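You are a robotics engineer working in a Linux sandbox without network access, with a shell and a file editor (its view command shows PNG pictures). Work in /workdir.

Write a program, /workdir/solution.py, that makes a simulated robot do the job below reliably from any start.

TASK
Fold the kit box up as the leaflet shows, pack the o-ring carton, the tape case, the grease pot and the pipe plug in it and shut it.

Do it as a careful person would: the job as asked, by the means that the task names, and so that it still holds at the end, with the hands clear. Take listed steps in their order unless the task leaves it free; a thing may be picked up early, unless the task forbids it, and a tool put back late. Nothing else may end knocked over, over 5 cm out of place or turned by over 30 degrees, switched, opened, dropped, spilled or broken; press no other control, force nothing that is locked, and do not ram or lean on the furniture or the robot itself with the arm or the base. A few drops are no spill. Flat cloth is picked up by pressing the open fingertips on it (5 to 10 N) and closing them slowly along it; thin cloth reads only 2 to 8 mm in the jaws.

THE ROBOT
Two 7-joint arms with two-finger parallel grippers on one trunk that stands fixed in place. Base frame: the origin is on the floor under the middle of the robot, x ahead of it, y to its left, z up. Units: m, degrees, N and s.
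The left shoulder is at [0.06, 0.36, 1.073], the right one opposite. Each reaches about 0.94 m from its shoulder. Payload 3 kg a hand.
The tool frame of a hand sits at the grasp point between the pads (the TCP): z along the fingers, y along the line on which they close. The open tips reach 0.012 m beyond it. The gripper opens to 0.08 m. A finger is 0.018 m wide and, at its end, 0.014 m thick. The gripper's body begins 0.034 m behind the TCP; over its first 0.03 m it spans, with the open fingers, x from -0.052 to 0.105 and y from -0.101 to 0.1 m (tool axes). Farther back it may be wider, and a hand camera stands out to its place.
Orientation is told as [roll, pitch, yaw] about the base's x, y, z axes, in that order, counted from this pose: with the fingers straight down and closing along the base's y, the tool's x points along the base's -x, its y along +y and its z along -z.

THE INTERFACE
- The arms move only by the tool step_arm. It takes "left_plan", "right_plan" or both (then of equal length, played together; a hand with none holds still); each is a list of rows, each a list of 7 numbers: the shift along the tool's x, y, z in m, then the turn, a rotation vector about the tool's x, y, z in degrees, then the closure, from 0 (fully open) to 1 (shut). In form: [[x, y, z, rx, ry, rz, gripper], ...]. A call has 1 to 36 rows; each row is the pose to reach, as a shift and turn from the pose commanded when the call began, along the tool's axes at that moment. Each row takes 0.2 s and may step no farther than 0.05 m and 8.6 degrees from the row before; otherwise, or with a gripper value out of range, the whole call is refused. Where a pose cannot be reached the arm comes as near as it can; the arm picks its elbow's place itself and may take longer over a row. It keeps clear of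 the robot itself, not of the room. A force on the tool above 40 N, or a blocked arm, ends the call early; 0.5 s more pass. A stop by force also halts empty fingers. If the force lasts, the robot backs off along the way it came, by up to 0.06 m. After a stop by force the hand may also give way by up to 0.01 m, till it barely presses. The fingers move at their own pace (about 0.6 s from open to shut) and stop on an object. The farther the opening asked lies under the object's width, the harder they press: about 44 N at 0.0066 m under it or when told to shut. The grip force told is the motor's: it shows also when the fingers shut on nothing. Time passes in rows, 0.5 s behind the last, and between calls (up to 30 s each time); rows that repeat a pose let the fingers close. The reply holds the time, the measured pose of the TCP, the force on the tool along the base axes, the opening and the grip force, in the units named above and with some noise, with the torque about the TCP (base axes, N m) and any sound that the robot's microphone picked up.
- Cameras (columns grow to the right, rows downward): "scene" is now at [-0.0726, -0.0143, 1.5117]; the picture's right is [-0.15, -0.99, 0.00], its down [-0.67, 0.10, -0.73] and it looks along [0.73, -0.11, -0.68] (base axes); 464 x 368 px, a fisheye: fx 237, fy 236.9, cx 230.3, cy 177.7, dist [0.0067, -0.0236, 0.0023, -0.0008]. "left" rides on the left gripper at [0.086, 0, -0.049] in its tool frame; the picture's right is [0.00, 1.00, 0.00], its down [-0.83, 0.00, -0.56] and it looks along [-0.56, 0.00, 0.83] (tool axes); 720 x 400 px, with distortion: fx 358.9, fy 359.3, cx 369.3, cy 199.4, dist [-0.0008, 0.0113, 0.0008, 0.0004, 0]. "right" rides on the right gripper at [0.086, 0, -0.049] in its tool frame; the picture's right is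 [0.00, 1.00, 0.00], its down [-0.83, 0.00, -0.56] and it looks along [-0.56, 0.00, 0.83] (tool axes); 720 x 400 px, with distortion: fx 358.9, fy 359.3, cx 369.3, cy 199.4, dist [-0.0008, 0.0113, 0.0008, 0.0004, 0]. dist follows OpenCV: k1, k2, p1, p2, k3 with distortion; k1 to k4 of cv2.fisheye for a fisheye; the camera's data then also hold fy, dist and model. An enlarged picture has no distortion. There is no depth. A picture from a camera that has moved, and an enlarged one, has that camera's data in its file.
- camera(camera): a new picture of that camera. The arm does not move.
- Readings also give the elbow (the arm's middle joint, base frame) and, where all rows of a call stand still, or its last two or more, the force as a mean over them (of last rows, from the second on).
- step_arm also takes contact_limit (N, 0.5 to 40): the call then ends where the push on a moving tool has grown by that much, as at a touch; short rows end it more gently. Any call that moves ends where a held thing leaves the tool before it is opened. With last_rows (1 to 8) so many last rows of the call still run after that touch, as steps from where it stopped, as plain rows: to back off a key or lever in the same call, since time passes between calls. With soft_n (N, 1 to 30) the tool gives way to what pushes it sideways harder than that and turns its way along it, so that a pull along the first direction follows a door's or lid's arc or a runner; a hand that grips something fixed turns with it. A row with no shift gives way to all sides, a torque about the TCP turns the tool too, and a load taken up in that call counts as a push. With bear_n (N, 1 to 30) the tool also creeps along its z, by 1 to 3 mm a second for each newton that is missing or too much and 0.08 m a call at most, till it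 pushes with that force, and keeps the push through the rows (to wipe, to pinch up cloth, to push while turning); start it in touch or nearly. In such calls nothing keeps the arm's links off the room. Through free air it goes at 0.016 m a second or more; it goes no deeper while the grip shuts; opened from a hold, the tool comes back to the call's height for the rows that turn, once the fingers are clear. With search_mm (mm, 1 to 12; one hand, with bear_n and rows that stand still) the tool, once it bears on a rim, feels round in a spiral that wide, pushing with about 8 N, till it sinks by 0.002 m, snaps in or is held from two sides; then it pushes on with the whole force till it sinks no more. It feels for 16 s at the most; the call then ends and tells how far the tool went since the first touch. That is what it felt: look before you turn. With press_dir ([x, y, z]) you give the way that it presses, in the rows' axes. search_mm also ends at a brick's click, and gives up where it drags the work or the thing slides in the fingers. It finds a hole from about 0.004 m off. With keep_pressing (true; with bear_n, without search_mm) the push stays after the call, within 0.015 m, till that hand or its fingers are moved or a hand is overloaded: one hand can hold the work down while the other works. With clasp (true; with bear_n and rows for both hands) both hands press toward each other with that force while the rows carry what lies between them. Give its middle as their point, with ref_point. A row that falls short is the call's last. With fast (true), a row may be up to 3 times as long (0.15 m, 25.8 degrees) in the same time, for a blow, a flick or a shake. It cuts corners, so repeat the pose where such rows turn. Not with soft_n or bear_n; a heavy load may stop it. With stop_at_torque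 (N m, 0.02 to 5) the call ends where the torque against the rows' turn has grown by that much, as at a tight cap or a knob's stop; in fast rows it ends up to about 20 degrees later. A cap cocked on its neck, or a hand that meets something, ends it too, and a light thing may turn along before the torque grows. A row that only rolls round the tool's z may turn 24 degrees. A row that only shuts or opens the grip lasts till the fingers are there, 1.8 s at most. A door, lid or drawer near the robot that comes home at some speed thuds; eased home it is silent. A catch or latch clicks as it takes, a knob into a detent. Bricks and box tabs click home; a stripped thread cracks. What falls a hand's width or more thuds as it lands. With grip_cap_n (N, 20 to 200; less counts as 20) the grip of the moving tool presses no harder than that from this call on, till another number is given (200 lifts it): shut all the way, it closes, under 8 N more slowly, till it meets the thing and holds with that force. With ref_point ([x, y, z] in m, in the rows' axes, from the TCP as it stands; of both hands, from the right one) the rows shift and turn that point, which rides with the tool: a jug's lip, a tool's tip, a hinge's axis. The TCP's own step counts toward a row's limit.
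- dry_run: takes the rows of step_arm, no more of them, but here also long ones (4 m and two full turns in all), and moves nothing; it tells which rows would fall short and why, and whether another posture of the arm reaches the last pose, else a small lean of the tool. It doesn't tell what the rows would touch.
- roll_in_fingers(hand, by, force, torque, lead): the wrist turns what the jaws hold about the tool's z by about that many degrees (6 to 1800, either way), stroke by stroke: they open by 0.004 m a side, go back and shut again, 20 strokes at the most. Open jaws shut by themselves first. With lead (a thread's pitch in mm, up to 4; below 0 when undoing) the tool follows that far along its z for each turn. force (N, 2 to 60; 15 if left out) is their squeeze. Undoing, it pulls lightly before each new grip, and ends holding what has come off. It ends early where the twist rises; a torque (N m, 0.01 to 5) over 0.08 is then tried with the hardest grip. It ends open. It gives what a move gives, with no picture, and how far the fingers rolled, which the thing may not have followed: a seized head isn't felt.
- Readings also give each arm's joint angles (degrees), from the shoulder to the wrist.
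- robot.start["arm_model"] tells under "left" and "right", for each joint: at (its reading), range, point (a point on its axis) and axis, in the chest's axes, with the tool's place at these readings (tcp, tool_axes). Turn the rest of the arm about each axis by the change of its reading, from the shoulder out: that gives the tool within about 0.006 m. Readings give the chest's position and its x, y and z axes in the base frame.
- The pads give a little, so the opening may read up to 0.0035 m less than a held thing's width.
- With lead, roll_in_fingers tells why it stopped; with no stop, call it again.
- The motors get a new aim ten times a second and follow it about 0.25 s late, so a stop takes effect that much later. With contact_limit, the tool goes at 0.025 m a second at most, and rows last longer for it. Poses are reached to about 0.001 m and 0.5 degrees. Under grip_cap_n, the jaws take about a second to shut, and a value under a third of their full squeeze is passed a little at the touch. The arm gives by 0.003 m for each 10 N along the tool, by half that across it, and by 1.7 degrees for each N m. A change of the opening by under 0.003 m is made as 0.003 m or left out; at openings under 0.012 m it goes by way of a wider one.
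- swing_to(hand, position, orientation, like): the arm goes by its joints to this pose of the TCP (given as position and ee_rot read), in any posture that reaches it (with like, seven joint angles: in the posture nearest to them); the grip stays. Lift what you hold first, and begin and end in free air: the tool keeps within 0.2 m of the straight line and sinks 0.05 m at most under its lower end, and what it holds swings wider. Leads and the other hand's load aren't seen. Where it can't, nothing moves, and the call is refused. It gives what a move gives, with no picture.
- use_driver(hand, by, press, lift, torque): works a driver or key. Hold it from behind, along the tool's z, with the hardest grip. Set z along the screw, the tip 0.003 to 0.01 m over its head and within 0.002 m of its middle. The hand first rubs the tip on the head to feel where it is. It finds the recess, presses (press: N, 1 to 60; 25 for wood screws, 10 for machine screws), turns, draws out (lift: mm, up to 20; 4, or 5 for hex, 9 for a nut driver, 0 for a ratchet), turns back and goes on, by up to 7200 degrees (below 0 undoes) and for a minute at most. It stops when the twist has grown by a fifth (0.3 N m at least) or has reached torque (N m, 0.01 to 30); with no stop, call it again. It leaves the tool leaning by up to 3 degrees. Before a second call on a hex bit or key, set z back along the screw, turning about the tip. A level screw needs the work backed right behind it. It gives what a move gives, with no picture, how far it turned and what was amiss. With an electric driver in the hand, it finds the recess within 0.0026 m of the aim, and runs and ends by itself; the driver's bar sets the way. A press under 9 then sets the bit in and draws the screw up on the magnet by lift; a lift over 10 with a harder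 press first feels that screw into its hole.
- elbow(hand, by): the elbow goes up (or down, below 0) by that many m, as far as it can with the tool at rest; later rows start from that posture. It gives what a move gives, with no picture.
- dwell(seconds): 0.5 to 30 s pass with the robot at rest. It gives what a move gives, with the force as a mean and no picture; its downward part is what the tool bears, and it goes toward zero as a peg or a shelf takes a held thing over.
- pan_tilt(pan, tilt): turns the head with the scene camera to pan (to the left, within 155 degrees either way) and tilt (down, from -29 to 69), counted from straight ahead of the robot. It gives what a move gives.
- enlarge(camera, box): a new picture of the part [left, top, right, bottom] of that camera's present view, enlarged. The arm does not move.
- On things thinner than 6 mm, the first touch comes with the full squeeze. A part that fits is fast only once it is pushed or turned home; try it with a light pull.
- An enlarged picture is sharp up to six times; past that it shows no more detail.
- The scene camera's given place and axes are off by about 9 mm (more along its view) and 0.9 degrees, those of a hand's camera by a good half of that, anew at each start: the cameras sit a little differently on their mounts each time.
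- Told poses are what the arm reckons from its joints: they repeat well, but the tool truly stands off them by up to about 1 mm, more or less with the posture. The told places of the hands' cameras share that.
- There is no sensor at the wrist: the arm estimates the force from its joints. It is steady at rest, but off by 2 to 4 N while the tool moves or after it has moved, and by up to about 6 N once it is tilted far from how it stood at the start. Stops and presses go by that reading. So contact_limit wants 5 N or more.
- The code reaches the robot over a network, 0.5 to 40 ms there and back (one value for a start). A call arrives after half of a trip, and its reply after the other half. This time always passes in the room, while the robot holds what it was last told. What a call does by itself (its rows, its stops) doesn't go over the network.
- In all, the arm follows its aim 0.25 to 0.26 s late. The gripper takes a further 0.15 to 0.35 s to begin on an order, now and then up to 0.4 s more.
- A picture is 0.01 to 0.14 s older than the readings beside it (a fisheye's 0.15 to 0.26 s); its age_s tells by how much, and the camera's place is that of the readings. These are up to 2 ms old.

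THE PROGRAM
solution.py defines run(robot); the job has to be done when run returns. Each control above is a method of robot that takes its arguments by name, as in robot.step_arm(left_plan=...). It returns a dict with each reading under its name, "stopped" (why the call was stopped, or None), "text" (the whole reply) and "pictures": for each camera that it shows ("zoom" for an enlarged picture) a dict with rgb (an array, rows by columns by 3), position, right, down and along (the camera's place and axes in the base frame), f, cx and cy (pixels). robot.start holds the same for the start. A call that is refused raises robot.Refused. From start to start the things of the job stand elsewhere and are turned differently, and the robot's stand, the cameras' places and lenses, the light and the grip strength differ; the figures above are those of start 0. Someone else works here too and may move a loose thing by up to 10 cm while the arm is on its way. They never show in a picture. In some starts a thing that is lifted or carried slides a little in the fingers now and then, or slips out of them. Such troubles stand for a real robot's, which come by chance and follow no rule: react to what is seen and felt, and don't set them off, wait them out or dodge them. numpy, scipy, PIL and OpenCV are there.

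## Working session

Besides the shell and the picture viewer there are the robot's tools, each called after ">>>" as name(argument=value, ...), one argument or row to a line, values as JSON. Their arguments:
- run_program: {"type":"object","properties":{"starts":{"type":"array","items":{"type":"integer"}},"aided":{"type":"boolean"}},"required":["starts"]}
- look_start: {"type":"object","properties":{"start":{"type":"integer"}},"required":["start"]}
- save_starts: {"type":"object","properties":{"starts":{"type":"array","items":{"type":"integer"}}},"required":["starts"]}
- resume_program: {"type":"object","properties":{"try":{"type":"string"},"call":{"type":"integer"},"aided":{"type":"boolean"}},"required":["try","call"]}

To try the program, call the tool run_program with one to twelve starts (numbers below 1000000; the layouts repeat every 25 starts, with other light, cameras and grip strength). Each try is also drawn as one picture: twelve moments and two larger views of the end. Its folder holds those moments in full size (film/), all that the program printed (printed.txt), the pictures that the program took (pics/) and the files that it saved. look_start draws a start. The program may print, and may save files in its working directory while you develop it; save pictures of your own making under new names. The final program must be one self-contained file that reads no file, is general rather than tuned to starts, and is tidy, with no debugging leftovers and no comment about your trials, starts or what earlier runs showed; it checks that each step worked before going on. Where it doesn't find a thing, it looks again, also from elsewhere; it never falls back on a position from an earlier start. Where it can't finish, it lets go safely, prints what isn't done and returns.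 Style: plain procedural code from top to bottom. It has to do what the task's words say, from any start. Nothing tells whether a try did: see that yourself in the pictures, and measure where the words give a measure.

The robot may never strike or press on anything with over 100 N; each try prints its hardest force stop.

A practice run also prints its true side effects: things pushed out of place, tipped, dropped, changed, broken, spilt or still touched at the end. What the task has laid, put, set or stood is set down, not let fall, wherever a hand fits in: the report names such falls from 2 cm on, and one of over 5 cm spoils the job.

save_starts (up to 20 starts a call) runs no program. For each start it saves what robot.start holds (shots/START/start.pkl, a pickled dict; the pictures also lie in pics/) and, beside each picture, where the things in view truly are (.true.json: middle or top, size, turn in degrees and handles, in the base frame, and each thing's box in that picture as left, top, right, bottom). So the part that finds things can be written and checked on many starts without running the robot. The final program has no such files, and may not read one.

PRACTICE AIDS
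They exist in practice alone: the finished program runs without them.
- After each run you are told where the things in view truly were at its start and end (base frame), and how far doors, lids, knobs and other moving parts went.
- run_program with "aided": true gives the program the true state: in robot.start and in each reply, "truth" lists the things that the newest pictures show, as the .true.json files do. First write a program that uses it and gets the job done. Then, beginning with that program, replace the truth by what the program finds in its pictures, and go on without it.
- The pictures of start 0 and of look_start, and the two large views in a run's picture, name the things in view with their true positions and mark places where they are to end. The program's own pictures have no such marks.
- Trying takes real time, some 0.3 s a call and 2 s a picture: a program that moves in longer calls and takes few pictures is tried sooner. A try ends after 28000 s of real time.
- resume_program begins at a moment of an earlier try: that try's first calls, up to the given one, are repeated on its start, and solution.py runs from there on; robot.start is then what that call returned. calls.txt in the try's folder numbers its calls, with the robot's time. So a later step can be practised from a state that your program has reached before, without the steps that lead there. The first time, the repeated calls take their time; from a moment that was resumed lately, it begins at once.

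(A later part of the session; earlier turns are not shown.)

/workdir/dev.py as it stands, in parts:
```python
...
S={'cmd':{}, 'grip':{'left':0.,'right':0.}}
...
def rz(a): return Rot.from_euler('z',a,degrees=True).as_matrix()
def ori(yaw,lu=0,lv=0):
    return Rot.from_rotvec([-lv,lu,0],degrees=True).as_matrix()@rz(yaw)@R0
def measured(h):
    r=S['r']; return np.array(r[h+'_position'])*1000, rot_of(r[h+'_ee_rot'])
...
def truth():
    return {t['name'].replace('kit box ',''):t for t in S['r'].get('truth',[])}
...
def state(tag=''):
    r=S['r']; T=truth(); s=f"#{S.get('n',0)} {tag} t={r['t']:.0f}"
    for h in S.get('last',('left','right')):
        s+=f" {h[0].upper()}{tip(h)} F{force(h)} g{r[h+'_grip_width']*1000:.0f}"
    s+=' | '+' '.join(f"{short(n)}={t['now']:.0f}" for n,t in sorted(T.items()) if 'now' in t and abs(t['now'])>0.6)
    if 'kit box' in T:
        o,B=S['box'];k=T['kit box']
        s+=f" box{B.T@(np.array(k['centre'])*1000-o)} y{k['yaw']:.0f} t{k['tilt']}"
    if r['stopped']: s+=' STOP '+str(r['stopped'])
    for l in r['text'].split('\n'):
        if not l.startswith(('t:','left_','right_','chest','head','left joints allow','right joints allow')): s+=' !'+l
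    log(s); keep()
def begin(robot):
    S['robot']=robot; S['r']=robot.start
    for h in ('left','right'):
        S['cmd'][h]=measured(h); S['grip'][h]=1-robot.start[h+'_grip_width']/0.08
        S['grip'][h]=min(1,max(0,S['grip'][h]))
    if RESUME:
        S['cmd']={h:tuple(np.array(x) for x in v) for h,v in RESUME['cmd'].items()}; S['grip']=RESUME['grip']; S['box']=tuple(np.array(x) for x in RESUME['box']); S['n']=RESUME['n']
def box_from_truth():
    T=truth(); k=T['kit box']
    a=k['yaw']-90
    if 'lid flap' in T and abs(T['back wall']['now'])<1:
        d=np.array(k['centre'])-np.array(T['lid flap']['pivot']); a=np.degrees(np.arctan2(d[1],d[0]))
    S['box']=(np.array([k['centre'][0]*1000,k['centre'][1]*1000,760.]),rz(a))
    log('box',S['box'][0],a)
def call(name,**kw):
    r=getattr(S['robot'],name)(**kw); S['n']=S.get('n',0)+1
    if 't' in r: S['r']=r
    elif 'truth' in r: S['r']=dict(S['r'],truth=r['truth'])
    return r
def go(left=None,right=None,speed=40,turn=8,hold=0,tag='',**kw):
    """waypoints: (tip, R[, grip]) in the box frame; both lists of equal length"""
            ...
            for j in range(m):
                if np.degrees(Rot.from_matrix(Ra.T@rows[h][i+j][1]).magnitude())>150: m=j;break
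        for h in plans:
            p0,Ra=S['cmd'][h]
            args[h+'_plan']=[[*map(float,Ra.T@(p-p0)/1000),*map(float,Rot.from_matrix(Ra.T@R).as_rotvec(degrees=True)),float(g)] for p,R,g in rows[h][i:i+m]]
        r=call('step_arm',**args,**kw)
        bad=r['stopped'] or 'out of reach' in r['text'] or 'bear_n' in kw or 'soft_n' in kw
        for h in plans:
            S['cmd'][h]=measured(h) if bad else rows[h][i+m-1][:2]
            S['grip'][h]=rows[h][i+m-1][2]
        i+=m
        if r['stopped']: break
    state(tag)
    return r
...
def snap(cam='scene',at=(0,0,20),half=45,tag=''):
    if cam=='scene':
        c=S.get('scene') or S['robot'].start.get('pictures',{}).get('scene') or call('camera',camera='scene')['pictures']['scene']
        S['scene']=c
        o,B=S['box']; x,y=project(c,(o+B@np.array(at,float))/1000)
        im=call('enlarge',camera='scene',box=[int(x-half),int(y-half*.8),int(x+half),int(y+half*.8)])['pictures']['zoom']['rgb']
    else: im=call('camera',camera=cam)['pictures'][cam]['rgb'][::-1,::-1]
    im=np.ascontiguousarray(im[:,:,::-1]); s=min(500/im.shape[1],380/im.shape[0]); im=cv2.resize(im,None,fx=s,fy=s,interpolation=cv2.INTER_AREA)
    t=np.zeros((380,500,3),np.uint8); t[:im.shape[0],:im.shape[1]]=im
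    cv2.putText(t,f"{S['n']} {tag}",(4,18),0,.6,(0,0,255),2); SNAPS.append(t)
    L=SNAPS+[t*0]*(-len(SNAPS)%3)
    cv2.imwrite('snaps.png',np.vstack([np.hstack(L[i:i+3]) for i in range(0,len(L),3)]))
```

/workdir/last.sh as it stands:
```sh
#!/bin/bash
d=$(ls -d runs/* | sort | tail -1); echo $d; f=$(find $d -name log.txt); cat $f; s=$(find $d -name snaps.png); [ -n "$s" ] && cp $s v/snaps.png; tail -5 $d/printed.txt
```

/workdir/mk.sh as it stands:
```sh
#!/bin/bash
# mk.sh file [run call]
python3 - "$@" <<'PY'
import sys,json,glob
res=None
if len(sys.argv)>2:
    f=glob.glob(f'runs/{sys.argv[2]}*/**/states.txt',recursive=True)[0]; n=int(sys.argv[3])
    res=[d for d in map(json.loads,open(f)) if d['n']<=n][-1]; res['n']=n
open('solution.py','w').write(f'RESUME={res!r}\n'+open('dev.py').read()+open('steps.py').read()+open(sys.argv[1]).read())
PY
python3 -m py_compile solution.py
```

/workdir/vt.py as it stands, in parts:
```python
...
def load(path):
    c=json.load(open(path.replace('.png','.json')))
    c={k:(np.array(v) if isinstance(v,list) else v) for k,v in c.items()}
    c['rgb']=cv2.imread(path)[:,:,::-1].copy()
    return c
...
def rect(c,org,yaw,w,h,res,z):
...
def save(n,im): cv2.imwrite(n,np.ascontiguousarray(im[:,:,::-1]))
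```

>>> run_program(
  starts=[15],
  aided=true,
)

```text
start 15: the program ran to its end; ended at 27 s after 20 calls; force stops 0; side effects: kit box is still touched; picture: runs/006_start15/film.png
truly, at the start (base frame, m): kit box middle [0.621, -0.054, 0.761], turned 53.0 degrees; o-ring carton middle [0.851, -0.284, 0.775], turned -46.0 degrees; kit box inside top [0.62, -0.053, 0.763], turned 53.0 degrees; tape case middle [0.915, -0.352, 0.774], turned -46.0 degrees; grease pot middle [0.791, -0.343, 0.775], turned -46.0 degrees; pipe plug middle [0.856, -0.41, 0.775], turned -31.0 degrees; kit box back wall middle [0.54, 0.006, 0.761], turned to 0.0 degrees (shut 90.0, open 0.0); kit box right side middle [0.687, 0.035, 0.761], turned to -0.0 degrees (shut 90.0, open 0.0); kit box right back ear middle [0.606, 0.095, 0.761], turned to -0.0 degrees (shut 90.0, open 0.0); outlet tailpiece middle [0.753, 0.084, 0.791], turned -159.0 degrees; outlet union nut middle [0.746, 0.101, 0.791], turned 21.0 degrees; clear check valve middle [0.724, 0.158, 0.791], turned 21.0 degrees; kit box front wall middle [0.702, -0.114, 0.761], turned to 0.0 degrees (shut 90.0, open 0.0); kit box lid middle [0.463, 0.063, 0.761], turned to -0.0 degrees (shut 90.0, open 0.0); kit box right lid wing middle [0.521, 0.145, 0.761], turned to 0.0 degrees (shut 90.0, open 0.0); kit box right front ear middle [0.769, -0.026, 0.761], turned to 0.0 degrees (shut 90.0, open 0.0)
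truly, at the end (base frame, m): kit box middle [0.623, -0.054, 0.761], turned 54.0 degrees; o-ring carton middle [0.851, -0.284, 0.775], turned -46.0 degrees; kit box inside top [0.622, -0.053, 0.763], turned 54.0 degrees; tape case middle [0.915, -0.352, 0.774], turned -46.0 degrees; grease pot middle [0.791, -0.343, 0.775], turned -46.0 degrees; pipe plug middle [0.856, -0.41, 0.775], turned -31.0 degrees; kit box right side middle [0.689, 0.035, 0.762], turned to 0.0 degrees (shut 90.0, open 0.0); kit box left side middle [0.557, -0.143, 0.762], turned to 0.7 degrees (shut 90.0, open 0.0); kit box back wall middle [0.542, 0.006, 0.762], turned to 0.0 degrees (shut 90.0, open 0.0); kit box right back ear middle [0.608, 0.094, 0.762], turned to 0.0 degrees (shut 90.0, open 0.0); kit box front wall middle [0.704, -0.114, 0.762], turned to 0.0 degrees (shut 90.0, open 0.0); kit box left back ear middle [0.477, -0.083, 0.762], turned to 0.0 degrees (shut 90.0, open 0.0); kit box right front ear middle [0.771, -0.026, 0.762], turned to 0.0 degrees (shut 90.0, open 0.0); kit box left front ear middle [0.64, -0.204, 0.762], turned to 0.0 degrees (shut 90.0, open 0.0); kit box wall top middle [0.726, -0.13, 0.762], turned to -0.0 degrees (shut 90.0, open 0.0); outlet tailpiece middle [0.753, 0.084, 0.791], turned -159.0 degrees
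truly, parts that move: kit box back wall turns from 90 (shut) to 0 (open) degrees: 0 at the start, 0 to 0 on the way, 0 at the end; kit box right side turns from 90 (shut) to 0 (open) degrees: -0 at the start, -0 to -0 on the way, 0 at the end; kit box right back ear turns from 90 (shut) to 0 (open) degrees: -0 at the start, -0 to -0 on the way, 0 at the end; kit box front wall turns from 90 (shut) to 0 (open) degrees: 0 at the start, 0 to 0 on the way, 0 at the end; kit box lid turns from 90 (shut) to 0 (open) degrees: -0 at the start, -0 to -0 on the way, -0 at the end; kit box right lid wing turns from 90 (shut) to 0 (open) degrees: 0 at the start, 0 to 0 on the way, 0 at the end; kit box right front ear turns from 90 (shut) to 0 (open) degrees: 0 at the start, 0 to 0 on the way, 0 at the end; kit box left side turns from 90 (shut) to 0 (open) degrees: -0 at the start, -0 to 4.8 on the way, 0.7 at the end
```

```bash
cd /workdir; ./last.sh
```

```text
runs/006_start15
box [621. -54. 760.] -37.0
#1 above t=3 L[ -9.9  39.  150.2] F[-0.6  2.1  1.2] g0 R[   0.1 -155.1  150.5] F[-0.3  0.1 -2.4] g0 |  box[0. 0. 1.] y53 t0
#2  t=5 L[-9.7 40.  15.2] F[-0.1  1.5  0.7] g0 R[   0.1 -154.8   14.7] F[-0.8  0.  -1.3] g0 |  box[0. 0. 1.] y53 t0
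#3  t=8 L[-9.3 39.9  4.6] F[-5.1  3.1 14.9] g0 R[  -0.1 -152.2    0.6] F[-1.7 -0.4  1.1] g0 |  box[0.8 0.6 1. ] y53 t0
#5 v-143 t=9 R[  -0.2 -142.9    0.5] F[-0.6  0.5 -0.5] g0 |  box[0.8 0.6 1. ] y53 t0
#6 v-141 t=10 R[  -0.1 -142.7    0.5] F[-1.4 -4.7  1.4] g0 |  box[0.8 0.6 1. ] y53 t0
#7 v-139.5 t=12 R[   0.2 -142.2    0.5] F[-0.3 -7.   2.6] g0 |  box[0.8 0.6 1. ] y54 t0
#8 a3 t=13 R[   0.2 -142.2    0.5] F[ 1.3 -4.5 -2.4] g0 |  box[1.6 1.2 1. ] y53 t0
#9 a6 t=14 R[  -0.4 -142.1    3.4] F[ 0.  -4.2 -2.3] g0 | LS=2 box[1.6 1.2 1. ] y53 t0
#10 a10 t=16 R[  -0.2 -141.8    5.8] F[ 0.4 -5.3 -3.2] g0 | LS=5 box[1.6 1.2 1. ] y53 t0
#12 a15 t=17 R[  -0.4 -138.    11.4] F[-0.8  0.  -0.3] g0 | LS=1 box[1.6 1.2 1. ] y54 t0
#13 a20 t=19 R[  -0.1 -137.3   15.6] F[-0.5  1.  -1.6] g0 | LS=1 box[1.6 1.2 1. ] y54 t0
#14 a30 t=20 R[  -0.  -133.4   22.3] F[ 0.3 -0.1 -0.1] g0 | LS=1 box[1.6 1.2 1. ] y54 t0
#16 a45 t=22 R[  -0.3 -126.6   32.2] F[ 1.3 -0.3 -0.7] g0 | LS=1 box[1.6 1.2 1. ] y54 t0
#17 a60 t=24 R[  -0.2 -117.6   39.8] F[-1.   0.3 -1.1] g0 | LS=1 box[1.6 1.2 1. ] y54 t0
#19 away t=27 R[  -0.1 -160.4   60.4] F[ 0.5  2.3 -1.1] g0 | LS=1 box[1.6 1.2 1. ] y54 t0
```

```bash
cd /workdir; cat > e1.py <<'EOF'
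def run(robot):
    begin(robot); box_from_truth()
    L=ori(0,-10,10); R=ori(90)
    go(left=((-10,40,150),L,1),right=((0,-155,150),R,1),tag='above')
    go(left=((-10,40,15),L,1),right=((0,-155,15),R,1),hold=3)
    go(left=((-10,40,-6.5),L,1),right=((0,-152,-0.5),R,1),speed=4,hold=3)
    for I,lean in ((6,0),(6,-4),(9,0)):
        R=ori(90,0,lean)
        go(right=[((0,-150,10),R,1),((0,-150,-1),R,1)],speed=10,hold=1)
        go(right=((0,-143+I,-1),R,1),speed=3,hold=2,tag=f'I{I}')
        W=[((0,-86.5-9-(47.5-I)*np.cos(t),-1+48*np.sin(t)),R,1) for t in np.radians([10,20,30])]
        go(right=W,speed=10,tag='a30')
        if truth()['left side']['now']>15: break
    snap('right')
    for a in (45,60,75,90):
        t=np.radians(a)
        go(right=((0,-86.5-9-1.5-40*np.cos(t),1.5+36*np.sin(t)),R,1),speed=3,hold=3,tag=f'a{a}')
    snap('right');snap()
    for v in (-105,-115,-125,-150):
        go(right=((0,v,30),R,1),speed=10,hold=3,tag='away')
    for i in range(3):
        call('dwell',seconds=5); state('dwell')
    for v in (-95,-85,-75,-65):
        go(right=((0,-97,30),R,1),speed=10,hold=1,tag='to')
        go(right=((0,v,30 if v<-70 else 22),R,1),speed=5,hold=3,tag=f'push{v}')
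        go(right=((0,-150,30),R,1),speed=10,hold=3,tag='away')
    for i in range(3):
        call('dwell',seconds=10); state('dwell')
    snap()
EOF
./mk.sh e1.py
```

```text
(no output)
```

>>> run_program(
  starts=[15],
  aided=true,
)

```text
start 15: the program ran to its end; ended at 107 s after 42 calls; force stops 2, the hardest at 45 N; side effects: kit box is still touched; picture: runs/007_start15/film.png
truly, at the start (base frame, m): kit box middle [0.621, -0.054, 0.761], turned 53.0 degrees; o-ring carton middle [0.851, -0.284, 0.775], turned -46.0 degrees; kit box inside top [0.62, -0.053, 0.763], turned 53.0 degrees; tape case middle [0.915, -0.352, 0.774], turned -46.0 degrees; grease pot middle [0.791, -0.343, 0.775], turned -46.0 degrees; pipe plug middle [0.856, -0.41, 0.775], turned -31.0 degrees; kit box back wall middle [0.54, 0.006, 0.761], turned to 0.0 degrees (shut 90.0, open 0.0); kit box right side middle [0.687, 0.035, 0.761], turned to -0.0 degrees (shut 90.0, open 0.0); kit box right back ear middle [0.606, 0.095, 0.761], turned to -0.0 degrees (shut 90.0, open 0.0); outlet tailpiece middle [0.753, 0.084, 0.791], turned -159.0 degrees; outlet union nut middle [0.746, 0.101, 0.791], turned 21.0 degrees; clear check valve middle [0.724, 0.158, 0.791], turned 21.0 degrees; kit box front wall middle [0.702, -0.114, 0.761], turned to 0.0 degrees (shut 90.0, open 0.0); kit box lid middle [0.463, 0.063, 0.761], turned to -0.0 degrees (shut 90.0, open 0.0); kit box right lid wing middle [0.521, 0.145, 0.761], turned to 0.0 degrees (shut 90.0, open 0.0); kit box right front ear middle [0.769, -0.026, 0.761], turned to 0.0 degrees (shut 90.0, open 0.0)
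truly, at the end (base frame, m): kit box middle [0.642, -0.033, 0.761], turned 55.0 degrees; o-ring carton middle [0.851, -0.284, 0.775], turned -46.0 degrees; kit box inside top [0.64, -0.032, 0.763], turned 55.0 degrees; tape case middle [0.915, -0.352, 0.774], turned -46.0 degrees; grease pot middle [0.791, -0.343, 0.775], turned -46.0 degrees; pipe plug middle [0.856, -0.41, 0.775], turned -31.0 degrees; kit box right side middle [0.706, 0.057, 0.762], turned to 0.9 degrees (shut 90.0, open 0.0); kit box left side middle [0.578, -0.123, 0.762], turned to 0.7 degrees (shut 90.0, open 0.0); kit box back wall middle [0.56, 0.025, 0.761], turned to 0.0 degrees (shut 90.0, open 0.0); kit box right back ear middle [0.624, 0.115, 0.762], turned to 0.0 degrees (shut 90.0, open 0.0); kit box front wall middle [0.724, -0.092, 0.762], turned to 0.1 degrees (shut 90.0, open 0.0); kit box left back ear middle [0.496, -0.065, 0.762], turned to 0.0 degrees (shut 90.0, open 0.0); outlet tailpiece middle [0.753, 0.084, 0.791], turned -159.0 degrees; outlet union nut middle [0.746, 0.101, 0.791], turned 21.0 degrees; kit box left front ear middle [0.661, -0.183, 0.762], turned to 0.0 degrees (shut 90.0, open 0.0); kit box right front ear middle [0.789, -0.002, 0.762], turned to 0.0 degrees (shut 90.0, open 0.0)
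truly, parts that move: kit box back wall turns from 90 (shut) to 0 (open) degrees: 0 at the start, 0 to 1.3 on the way, 0 at the end; kit box right side turns from 90 (shut) to 0 (open) degrees: -0 at the start, -0 to 4 on the way, 0.9 at the end; kit box right back ear turns from 90 (shut) to 0 (open) degrees: -0 at the start, -0 to -0 on the way, 0 at the end; kit box front wall turns from 90 (shut) to 0 (open) degrees: 0 at the start, 0 to 0.2 on the way, 0.1 at the end; kit box lid turns from 90 (shut) to 0 (open) degrees: -0 at the start, -0 to -0 on the way, -0 at the end; kit box right lid wing turns from 90 (shut) to 0 (open) degrees: 0 at the start, 0 to 0 on the way, 0 at the end; kit box right front ear turns from 90 (shut) to 0 (open) degrees: 0 at the start, 0 to 0 on the way, 0 at the end; kit box left side turns from 90 (shut) to 0 (open) degrees: -0 at the start, -0 to 11.1 on the way, 0.7 at the end
```

```bash
cd /workdir; ./last.sh
```

```text
runs/007_start15
box [621. -54. 760.] -37.0
#1 above t=2 L[ -9.8  40.5 149.7] F[0.1 1.9 1.2] g0 R[  -0.6 -155.5  150. ] F[-0.7  0.9 -2.8] g0 |  box[0. 0. 1.] y53 t0
#2  t=4 L[-9.7 39.9 14.6] F[0.6 2.8 0.8] g0 R[  -0.  -154.8   15.1] F[-1.3  0.1 -2.1] g0 |  box[0. 0. 1.] y53 t0
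#3  t=6 L[-8.9 39.8  4.5] F[-5.9  1.5 20.4] g0 R[  -0.1 -152.     0.6] F[1.  0.1 1.1] g0 |  box[ 1.4 -0.2  1. ] y53 t0
#4  t=8 R[  -0.4 -149.8    0.4] F[-1.7 -1.6  4.1] g0 |  box[ 1.4 -0.2  1. ] y53 t0
#5 I6 t=10 R[   0.6 -141.1    0.7] F[ -1.9 -11.3   5.5] g0 |  box[1.8 2.6 1. ] y53 t0
#6 a30 t=11 R[  -0.9 -131.7   23.9] F[ 0.6 -0.6 -1.1] g0 | LS=1 box[1.8 2.6 1. ] y53 t0
#7  t=13 R[   0.  -150.3    1.2] F[-2.2 -0.9  4.9] g0 | LS=1 box[1.8 2.6 1. ] y53 t0
#8 I6 t=14 R[   0.2 -141.8    0.9] F[-0.3  0.5 -1.6] g10 | LS=1 box[2.4 1.8 1. ] y53 t0 STOP stopped in row 6 (right hand): the force on the tool passed its limit at 40 N (the readings are from after the stop); the commanded pose is now the measured one !stops so far: 1, the hardest at 40 N !stopped in row 6 (right hand): the force on the tool passed its limit at 40 N (the readings are from after the stop); the commanded pose is now the measured one
#9 a30 t=15 R[  -0.5 -131.    22.5] F[-1.8 -0.1 -2.7] g0 | LS=1 box[2.6 3.2 1. ] y54 t0 !stops so far: 1, the hardest at 40 N
#10  t=17 R[  -0.5 -149.7    0.4] F[-1.3  0.3  5.2] g0 | LS=1 box[2.6 3.2 1. ] y54 t0 !stops so far: 1, the hardest at 40 N
#11 I9 t=19 R[   0.3 -136.5    0.2] F[ -1.4 -10.8   7.1] g0 | LS=1 box[2.4 6.8 2. ] y54 t0 !stops so far: 1, the hardest at 40 N
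#12 a30 t=20 R[  -0.7 -131.7   20.8] F[-1.9 -7.2 -2.4] g0 | BW=1 LS=9 RS=4 box[2.8 9.6 7. ] y53 t4 !stops so far: 1, the hardest at 40 N
#14 a45 t=22 R[  -0.3 -128.9   24.3] F[-1.4 -9.3 -1.3] g0 | BW=1 LS=11 RS=4 box[ 3.2 12.4  7. ] y54 t4 !stops so far: 1, the hardest at 40 N
#15 a60 t=24 R[  -0.  -116.6   32.8] F[ 0.5 -0.3 -0.7] g0 | LS=1 RS=1 box[ 3. 11.  1.] y54 t0 !stops so far: 1, the hardest at 40 N
#16 a75 t=26 R[  -0.3 -107.3   36.2] F[-0.5  0.6 -0.6] g0 | LS=1 RS=1 box[ 3. 11.  1.] y54 t0 !stops so far: 1, the hardest at 40 N
#17 a90 t=28 R[ -0.7 -97.   37.1] F[-0.6 -2.2  0.1] g0 | LS=1 RS=1 box[ 3.8 11.6  1. ] y54 t0 !stops so far: 1, the hardest at 40 N
#20 away t=29 R[  -0.5 -104.4   29.8] F[-0.3  1.5 -1.2] g0 | LS=1 RS=1 box[ 3.8 11.6  1. ] y54 t0 !stops so far: 1, the hardest at 40 N
#21 away t=31 R[  -0.2 -114.5   30. ] F[-0.5 -0.3 -1.4] g0 | LS=1 RS=1 box[ 3.8 11.6  1. ] y54 t0 !stops so far: 1, the hardest at 40 N
#22 away t=32 R[  -0.8 -124.4   29.8] F[-1.6 -0.4 -1.9] g0 | LS=1 RS=1 box[ 3.8 11.6  1. ] y54 t0 !stops so far: 1, the hardest at 40 N
#23 away t=34 R[  -0.3 -149.6   30.2] F[-1.   0.6 -0.5] g0 | LS=1 RS=1 box[ 3.8 11.6  1. ] y54 t0 !stops so far: 1, the hardest at 40 N
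#24 dwell t=39 R[  -0.3 -149.6   30.1] F[-1.   0.6 -0.5] g0 | LS=1 RS=1 box[ 3.8 11.6  1. ] y54 t0 !stops so far: 1, the hardest at 40 N
#25 dwell t=45 R[  -0.3 -149.6   30.2] F[-1.1  0.7 -0.4] g0 | LS=1 RS=1 box[ 3.8 11.6  1. ] y54 t0 !stops so far: 1, the hardest at 40 N
#26 dwell t=50 R[  -0.4 -149.5   30.2] F[-1.1  0.7 -0.5] g0 | LS=1 RS=1 box[ 3.8 11.6  1. ] y54 t0 !stops so far: 1, the hardest at 40 N
#27 to t=52 R[ -0.3 -96.9  29.9] F[-2.1 -2.3 -1.1] g0 | LS=1 RS=1 box[ 3.2 12.4  1. ] y54 t0 !stops so far: 1, the hardest at 40 N
#28 push-95 t=53 R[  0.1 -95.7  30. ] F[-2.3 -5.4 -1.3] g0 | LS=1 RS=1 box[ 4. 13.  1.] y54 t0 !stops so far: 1, the hardest at 40 N
#29 away t=56 R[  -0.3 -149.7   29.9] F[-1.1 -0.6 -2.6] g0 | LS=1 RS=1 box[ 3.8 11.6  1. ] y54 t0 !stops so far: 1, the hardest at 40 N
#30 to t=58 R[  0.2 -96.9  29.9] F[ 0.6 -2.9 -1.1] g0 | LS=1 RS=1 box[ 3.2 12.4  1. ] y54 t0 !stops so far: 1, the hardest at 40 N
#31 push-85 t=59 R[  0.6 -88.8  30.1] F[  2.6 -14.8   1.1] g0 | LS=1 RS=1 box[ 3.4 18.8  1. ] y54 t0 !stops so far: 1, the hardest at 40 N
#32 away t=62 R[  -0.2 -149.1   29.9] F[-1.  -1.3 -2.4] g0 | LS=1 RS=1 box[ 3.8 11.6  1. ] y54 t0 !stops so far: 1, the hardest at 40 N
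#33 to t=64 R[  0.1 -97.1  30.1] F[-0.7 -2.8 -0.1] g0 | LS=1 RS=1 box[ 3.8 11.6  1. ] y54 t0 !stops so far: 1, the hardest at 40 N
#34 push-75 t=66 R[  1.3 -80.7  30.5] F[ -2.6 -26.3   4.4] g0 | LS=1 RS=1 box[ 3.3 23.8  1. ] y55 t0 !stops so far: 1, the hardest at 40 N
#35 away t=69 R[  -0.6 -149.2   30. ] F[ 0.9  0.7 -1.4] g0 | LS=1 RS=1 box[ 3.8 11.6  1. ] y54 t0 !stops so far: 1, the hardest at 40 N
#36 to t=70 R[  0.3 -96.9  30.1] F[-0.1 -5.6 -2. ] g0 | LS=1 RS=1 box[ 3.2 12.4  1. ] y54 t0 !stops so far: 1, the hardest at 40 N
#37 push-65 t=73 R[  1.5 -73.5  27.2] F[-1.  -1.9 -0.9] g0 | LS=1 RS=1 box[ 4.1 29.4  1. ] y55 t0 STOP stopped in row 8 (right hand): the force on the tool passed its limit at 45 N (the readings are from after the stop) (hand on the other arm); the commanded pose is now the measured one !stops so far: 2, the hardest at 45 N !stopped in row 8 (right hand): the force on the tool passed its limit at 45 N (the readings are from after the stop) (hand on the other arm); the commanded pose is now the measured one
#38 away t=76 R[   0.1 -151.    31.2] F[-1.7 -0.2 -1.9] g0 | LS=1 RS=1 box[ 4.1 29.4  1. ] y55 t0 !stops so far: 2, the hardest at 45 N
#39 dwell t=86 R[   0.1 -151.    31.2] F[-1.7 -0.1 -1.9] g0 | LS=1 RS=1 box[ 4.1 29.4  1. ] y55 t0 !stops so far: 2, the hardest at 45 N
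#40 dwell t=97 R[   0.1 -151.    31.2] F[-1.7 -0.  -1.9] g0 | LS=1 RS=1 box[ 4.1 29.4  1. ] y55 t0 !stops so far: 2, the hardest at 45 N
#41 dwell t=107 R[   0.1 -151.    31.2] F[-1.7 -0.1 -1.9] g0 | LS=1 RS=1 box[ 4.1 29.4  1. ] y55 t0 !stops so far: 2, the hardest at 45 N
```

```bash
cd /workdir; cat > maps.py <<'EOF'
from vt import *
import pickle
ims=[]
for s in range(25):
    d=pickle.load(open(f'shots/{s}/start.pkl','rb'))
    P=d.get('pictures',d)
    im,ok=rect(P['scene'],[0.65,-0.05],0,1.0,0.9,0.0026,0.762)
    im=np.ascontiguousarray(im)
    for x in np.arange(0.2,1.1,0.1):
        for y in np.arange(-0.5,0.5,0.1):
            cv2.circle(im,(int(im.shape[1]/2-(y+0.05)/0.0026),int(im.shape[0]/2-(x-0.65)/0.0026)),1 if abs(y)>.01 or abs(x-.6)>.01 else 3,(255,0,0),-1)
    cv2.putText(im,str(s),(5,25),0,1,(255,0,0),2)
    ims.append(im)
save('v/a.png',np.vstack([np.hstack(ims[i*5:i*5+5]) for i in range(5)]))
EOF
python3 maps.py; pip list 2>/dev/null | head -50; which gcc g++ cc
```

```text
which: no gcc in (/usr/local/sbin:/usr/local/bin:/usr/sbin:/usr/bin:/sbin:/bin)
which: no g++ in (/usr/local/sbin:/usr/local/bin:/usr/sbin:/usr/bin:/sbin:/bin)
which: no cc in (/usr/local/sbin:/usr/local/bin:/usr/sbin:/usr/bin:/sbin:/bin)
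```

View /workdir/v/a.png

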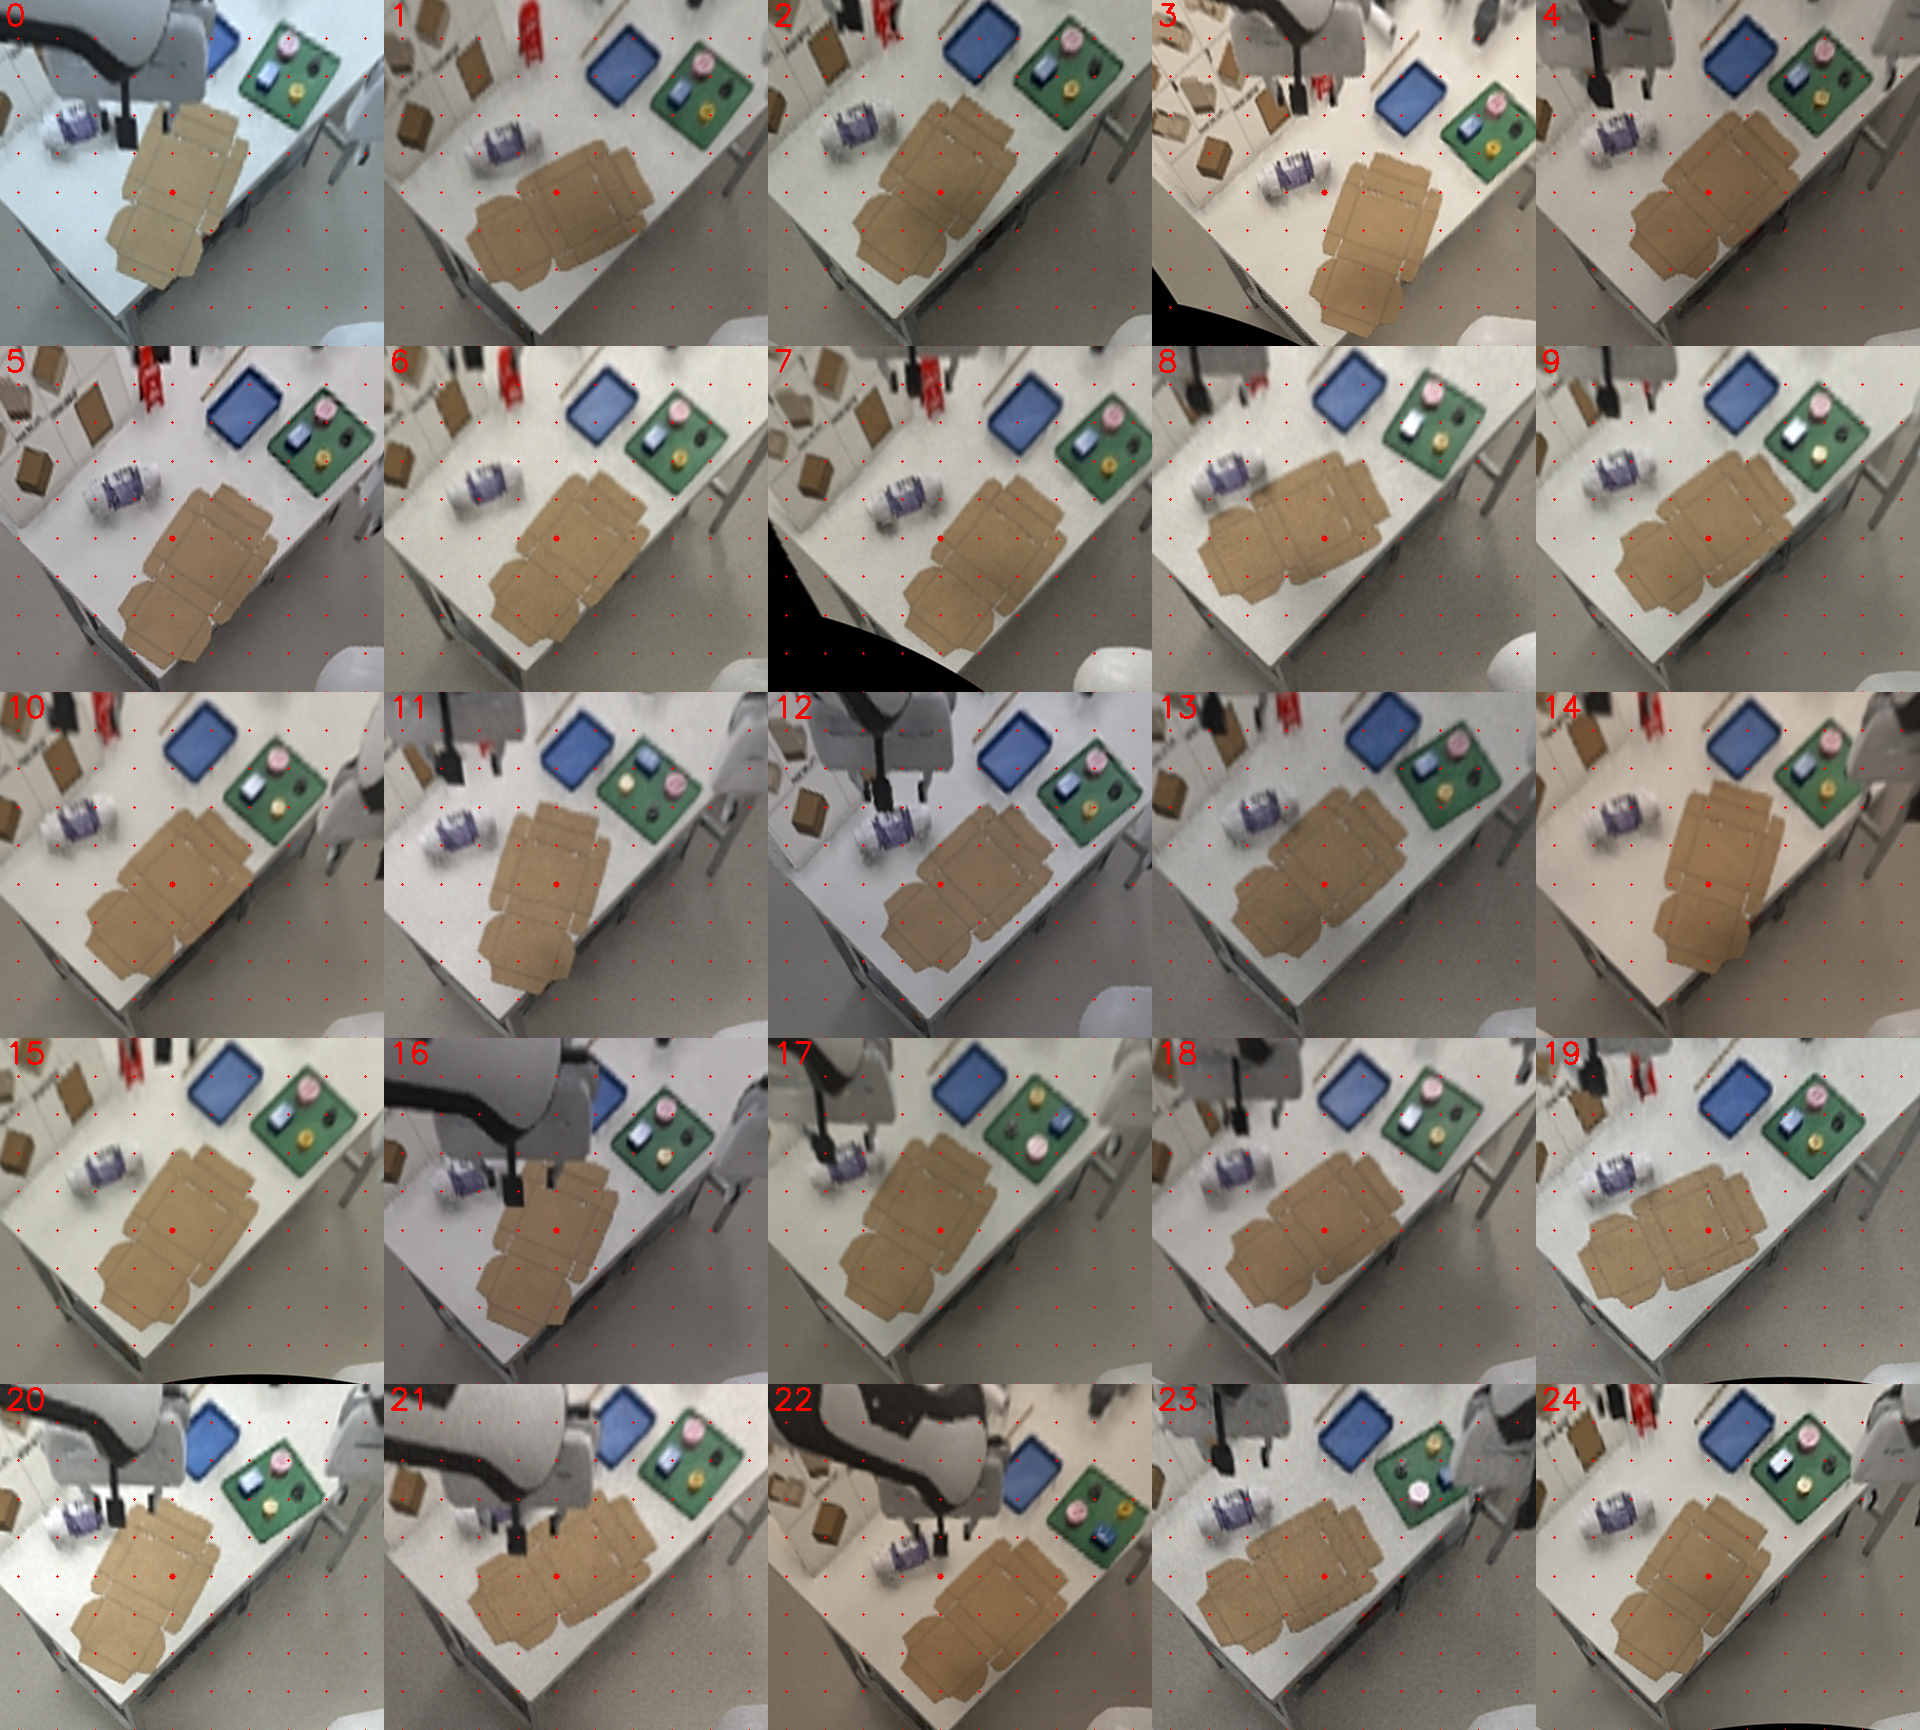

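```bash
cd /workdir; python3 - <<'EOF'
s=open('dev.py').read()
s=s.replace("""    if r['stopped']: s+=' STOP '+str(r['stopped'])""","""    if r['stopped']: s+=' STOP '+str(r['stopped'])[:150].replace('(the readings are from after the stop)','').replace('the commanded pose is now the measured one','')""")
s=s.replace("'left joints allow','right joints allow')","'left joints allow','right joints allow','stop')")
s=s.replace("""            S['cmd'][h]=measured(h) if bad""","""            if r['stopped']: S['cmd']={k:measured(k) for k in S['cmd']}
            S['cmd'][h]=measured(h) if bad""")
open('dev.py','w').write(s)
EOF
cat > e1.py <<'EOF'
def shift(du,dv,da=0):
    o,B=S['box']; S['box']=(o+B@np.array([du,dv,0.]),B@rz(da))
def run(robot):
    begin(robot); box_from_truth()
    L=ori(-90,0,0); R=ori(90)
    go(left=((0,20,150),L,0),right=((0,-280,150),R,1),tag='above')
    go(left=((0,20,15),L,0),hold=1)
    go(left=((0,20,-1),L,0),speed=4,hold=3)
    go(left=((0,-8,-1),rz(-2)@L,0),speed=4,tag='drag')
    go(left=((0,-36,-1),rz(-5)@L,0),speed=4,hold=2,tag='drag')
    go(left=((0,-36,10),rz(-5)@L,0),speed=4,hold=2)
    box_from_truth()
    L=ori(-90,0,10); R=ori(90,0,-50)
    go(left=[((0,20,20),L,0),((0,20,-2),L,0)],speed=5,hold=2)
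    go(right=[((0,-170,30),R,1),((0,-160,-15),R,1),((0,-122,-15),R,1)],speed=15,hold=2,tag='under')
    snap();snap('left');snap('right')
    for a,p in (('a',(-122,0)),('b',(-120,10)),('c',(-115,20)),('d',(-105,28)),('e',(-95,30)),('f',(-85,30)),('g',(-75,26)),('h',(-68,22))):
        go(right=((0,*p),R,1),speed=4,hold=4,tag=a)
        if a in 'e': snap('left')
        if a in 'bcdefgh':
            go(right=((0,-122,-15) if a in 'bcd' else (0,-135,15),R,1),speed=8,hold=2,tag='back')
    for i in range(3):
        call('dwell',seconds=10); state('dwell')
    snap();snap('left')
EOF
./mk.sh e1.py
```

```text
(no output)
```

>>> run_program(
  starts=[15],
  aided=true,
)

```text
start 15: the program ran to its end; ended at 93 s after 32 calls; force stops 3, the hardest at 40 N; side effects: none; picture: runs/008_start15/film.png
truly, at the start (base frame, m): kit box middle [0.621, -0.054, 0.761], turned 53.0 degrees; o-ring carton middle [0.851, -0.284, 0.775], turned -46.0 degrees; kit box inside top [0.62, -0.053, 0.763], turned 53.0 degrees; tape case middle [0.915, -0.352, 0.774], turned -46.0 degrees; grease pot middle [0.791, -0.343, 0.775], turned -46.0 degrees; pipe plug middle [0.856, -0.41, 0.775], turned -31.0 degrees; kit box back wall middle [0.54, 0.006, 0.761], turned to 0.0 degrees (shut 90.0, open 0.0); kit box right side middle [0.687, 0.035, 0.761], turned to -0.0 degrees (shut 90.0, open 0.0); kit box right back ear middle [0.606, 0.095, 0.761], turned to -0.0 degrees (shut 90.0, open 0.0); outlet tailpiece middle [0.753, 0.084, 0.791], turned -159.0 degrees; outlet union nut middle [0.746, 0.101, 0.791], turned 21.0 degrees; clear check valve middle [0.724, 0.158, 0.791], turned 21.0 degrees; kit box front wall middle [0.702, -0.114,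 0.761], turned to 0.0 degrees (shut 90.0, open 0.0); kit box lid middle [0.463, 0.063, 0.761], turned to -0.0 degrees (shut 90.0, open 0.0); kit box right lid wing middle [0.521, 0.145, 0.761], turned to 0.0 degrees (shut 90.0, open 0.0); kit box right front ear middle [0.769, -0.026, 0.761], turned to 0.0 degrees (shut 90.0, open 0.0)
truly, at the end (base frame, m): kit box middle [0.625, -0.046, 0.762], turned 54.0 degrees; o-ring carton middle [0.851, -0.284, 0.775], turned -46.0 degrees; kit box inside top [0.623, -0.046, 0.763], turned 54.0 degrees; tape case middle [0.915, -0.352, 0.774], turned -46.0 degrees; grease pot middle [0.791, -0.343, 0.775], turned -46.0 degrees; pipe plug middle [0.856, -0.41, 0.775], turned -31.0 degrees; kit box left side middle [0.561, -0.136, 0.767], turned to 14.3 degrees (shut 90.0, open 0.0); kit box front wall middle [0.707, -0.105, 0.762], turned to 0.0 degrees (shut 90.0, open 0.0); kit box back wall middle [0.543, 0.012, 0.762], turned to -0.0 degrees (shut 90.0, open 0.0); kit box left front ear middle [0.644, -0.195, 0.767], turned to -0.0 degrees (shut 90.0, open 0.0); kit box left back ear middle [0.479, -0.078, 0.767], turned to -0.0 degrees (shut 90.0, open 0.0); kit box wall top middle [0.729, -0.121, 0.762], turned to -0.0 degrees (shut 90.0, open 0.0); kit box right side middle [0.689, 0.044, 0.762], turned to 1.3 degrees (shut 90.0, open 0.0); kit box inner wall middle [0.751, -0.137, 0.762], turned to -0.0 degrees (shut 90.0, open 0.0); kit box right back ear middle [0.607, 0.102, 0.762], turned to 0.0 degrees (shut 90.0, open 0.0); kit box lid middle [0.465, 0.068, 0.761], turned to 0.0 degrees (shut 90.0, open 0.0)
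truly, parts that move: kit box back wall turns from 90 (shut) to 0 (open) degrees: 0 at the start, 0 to 1.4 on the way, -0 at the end; kit box right side turns from 90 (shut) to 0 (open) degrees: -0 at the start, -0 to 4.5 on the way, 1.3 at the end; kit box right back ear turns from 90 (shut) to 0 (open) degrees: -0 at the start, -0 to -0 on the way, 0 at the end; kit box front wall turns from 90 (shut) to 0 (open) degrees: 0 at the start, 0 to 0.1 on the way, 0 at the end; kit box lid turns from 90 (shut) to 0 (open) degrees: -0 at the start, -0 to -0 on the way, 0 at the end; kit box right lid wing turns from 90 (shut) to 0 (open) degrees: 0 at the start, 0 to 0 on the way, 0 at the end; kit box right front ear turns from 90 (shut) to 0 (open) degrees: 0 at the start, 0 to 0 on the way, 0 at the end; kit box wall top turns from 90 (shut) to 0 (open) degrees: 0 at the start, 0 to 0 on the way, -0 at the end
```

```bash
cd /workdir; ./last.sh
```

```text
runs/008_start15
box [621. -54. 760.] -37.0
#1 above t=4 L[  0.2  19.8 150.1] F[0.  1.8 0.3] g80 R[  -0.3 -280.7  149.6] F[ 0.3 -0.3 -1.4] g0 |  box[0. 0. 1.] y53 t0
#2  t=5 L[-0.1 19.7 14.3] F[-0.1  1.  -0.5] g80 |  box[0. 0. 1.] y53 t0
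#3  t=7 L[ 0.5 19.9  3.2] F[-2.4  2.1  7.5] g80 |  box[0. 0. 1.] y53 t0
#4 drag t=9 L[ 1.  -7.1  3.1] F[0.1 4.8 6.4] g80 |  box[  0.5 -22.2   1. ] y52 t0
#5 drag t=11 L[  0.3 -35.9   3.1] F[-0.9  5.   7.7] g80 |  box[ -0.1 -46.4   1. ] y50 t0
#6  t=13 L[ -0.1 -36.6  10.4] F[ 0.2  1.4 -1.2] g80 |  box[ -0.3 -47.8   2. ] y50 t0
box [592. -92. 760.] -40.0
#7  t=16 L[ 0.5 19.7  4.5] F[-5.3  0.8 12.1] g80 |  box[0.8 0.6 1. ] y50 t0
#8 under t=20 R[   0.6 -124.7  -15.6] F[-1.3 -5.6 -2.8] g0 | LS=2 box[0.9 2.1 1. ] y50 t0
#12 a t=22 R[   0.  -123.    -1.5] F[-1.5 -0.6 -4.7] g0 | LS=16 RS=1 box[0.9 2.1 3. ] y50 t1
#13 b t=24 R[  -0.1 -119.8    9.2] F[ 0.3 -0.  -5.9] g0 | LS=26 RS=2 box[0.9 2.1 4. ] y50 t1
#14 back t=26 R[  -0.8 -123.3  -12.3] F[-0.7 -0.7 -1.8] g0 | LS=10 RS=1 box[0.9 2.1 1. ] y50 t0 STOP stopped in row 6 (right hand): the force on the tool passed its limit at 40 N ; the commanded pose is now the me
#15 c t=29 R[   0.6 -116.5   18.8] F[-2.4 -3.2 -5.2] g0 | BW=1 LS=24 RS=4 box[2.5 4.7 8. ] y51 t4
#16 back t=31 R[   0.9 -122.    -4.5] F[-1.4 -4.3  4.3] g0 | LS=12 RS=1 box[1.3 6.3 2. ] y51 t0 STOP stopped in row 7 (right hand): the force on the tool passed its limit at 40 N ; the commanded pose is now the me
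#17 d t=34 R[   1.2 -106.6   26.9] F[-2.  -4.4 -4. ] g0 | BW=1 LS=37 RS=4 box[ 2.4 11.1  7. ] y51 t4
#18 back t=36 R[   0.2 -116.2    2.3] F[-1.6 -0.9 -0.8] g0 | LS=18 RS=1 box[ 1.8 11.9  2. ] y51 t1 STOP stopped in row 6 (right hand): the force on the tool passed its limit at 40 N ; the commanded pose is now the me
#19 e t=39 R[  0.4 -95.6  29.1] F[-1.  -2.8 -4.7] g0 | BW=1 LS=41 RS=4 box[ 1.7 19.7  8. ] y52 t4
#21 back t=41 R[   0.6 -134.4   15.2] F[-1.5  1.  -2.2] g0 | LS=18 RS=1 box[ 2.2 17.5  2. ] y52 t0
#22 f t=45 R[  0.3 -84.8  30.5] F[-2.3 -1.1 -2.1] g0 | LS=18 RS=1 box[ 1.3 23.3  2. ] y52 t0
#23 back t=47 R[   0.2 -134.    15.8] F[-2.8 -0.4 -3.5] g0 | LS=18 RS=1 box[ 1.3 23.3  2. ] y52 t0
#24 g t=52 R[  0.4 -74.9  26.6] F[-3.3  1.  -3.9] g0 | LS=16 RS=1 box[-1.7 37.8  2. ] y53 t0
#25 back t=54 R[   0.4 -134.4   15.1] F[-3.2  2.6 -1.5] g0 | LS=16 RS=1 box[-1.7 37.8  2. ] y53 t0
#26 h t=59 R[  0.5 -67.7  22.3] F[-1.   0.9 -3.4] g0 | LS=14 RS=1 box[-4.3 56.5  2. ] y54 t0
#27 back t=62 R[   0.2 -134.6   14.9] F[-3.  -0.9 -2.3] g0 | LS=14 RS=1 box[-4.3 56.5  2. ] y54 t0
#28 dwell t=72 R[   0.2 -134.6   14.9] F[-3.  -0.9 -2.4] g0 | LS=14 RS=1 box[-4.3 56.5  2. ] y54 t0
#29 dwell t=83 R[   0.2 -134.6   14.9] F[-2.9 -1.  -2.3] g0 | LS=14 RS=1 box[-4.3 56.5  2. ] y54 t0
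#30 dwell t=93 R[   0.2 -134.6   14.9] F[-2.9 -1.  -2.2] g0 | LS=14 RS=1 box[-4.3 56.5  2. ] y54 t0
```

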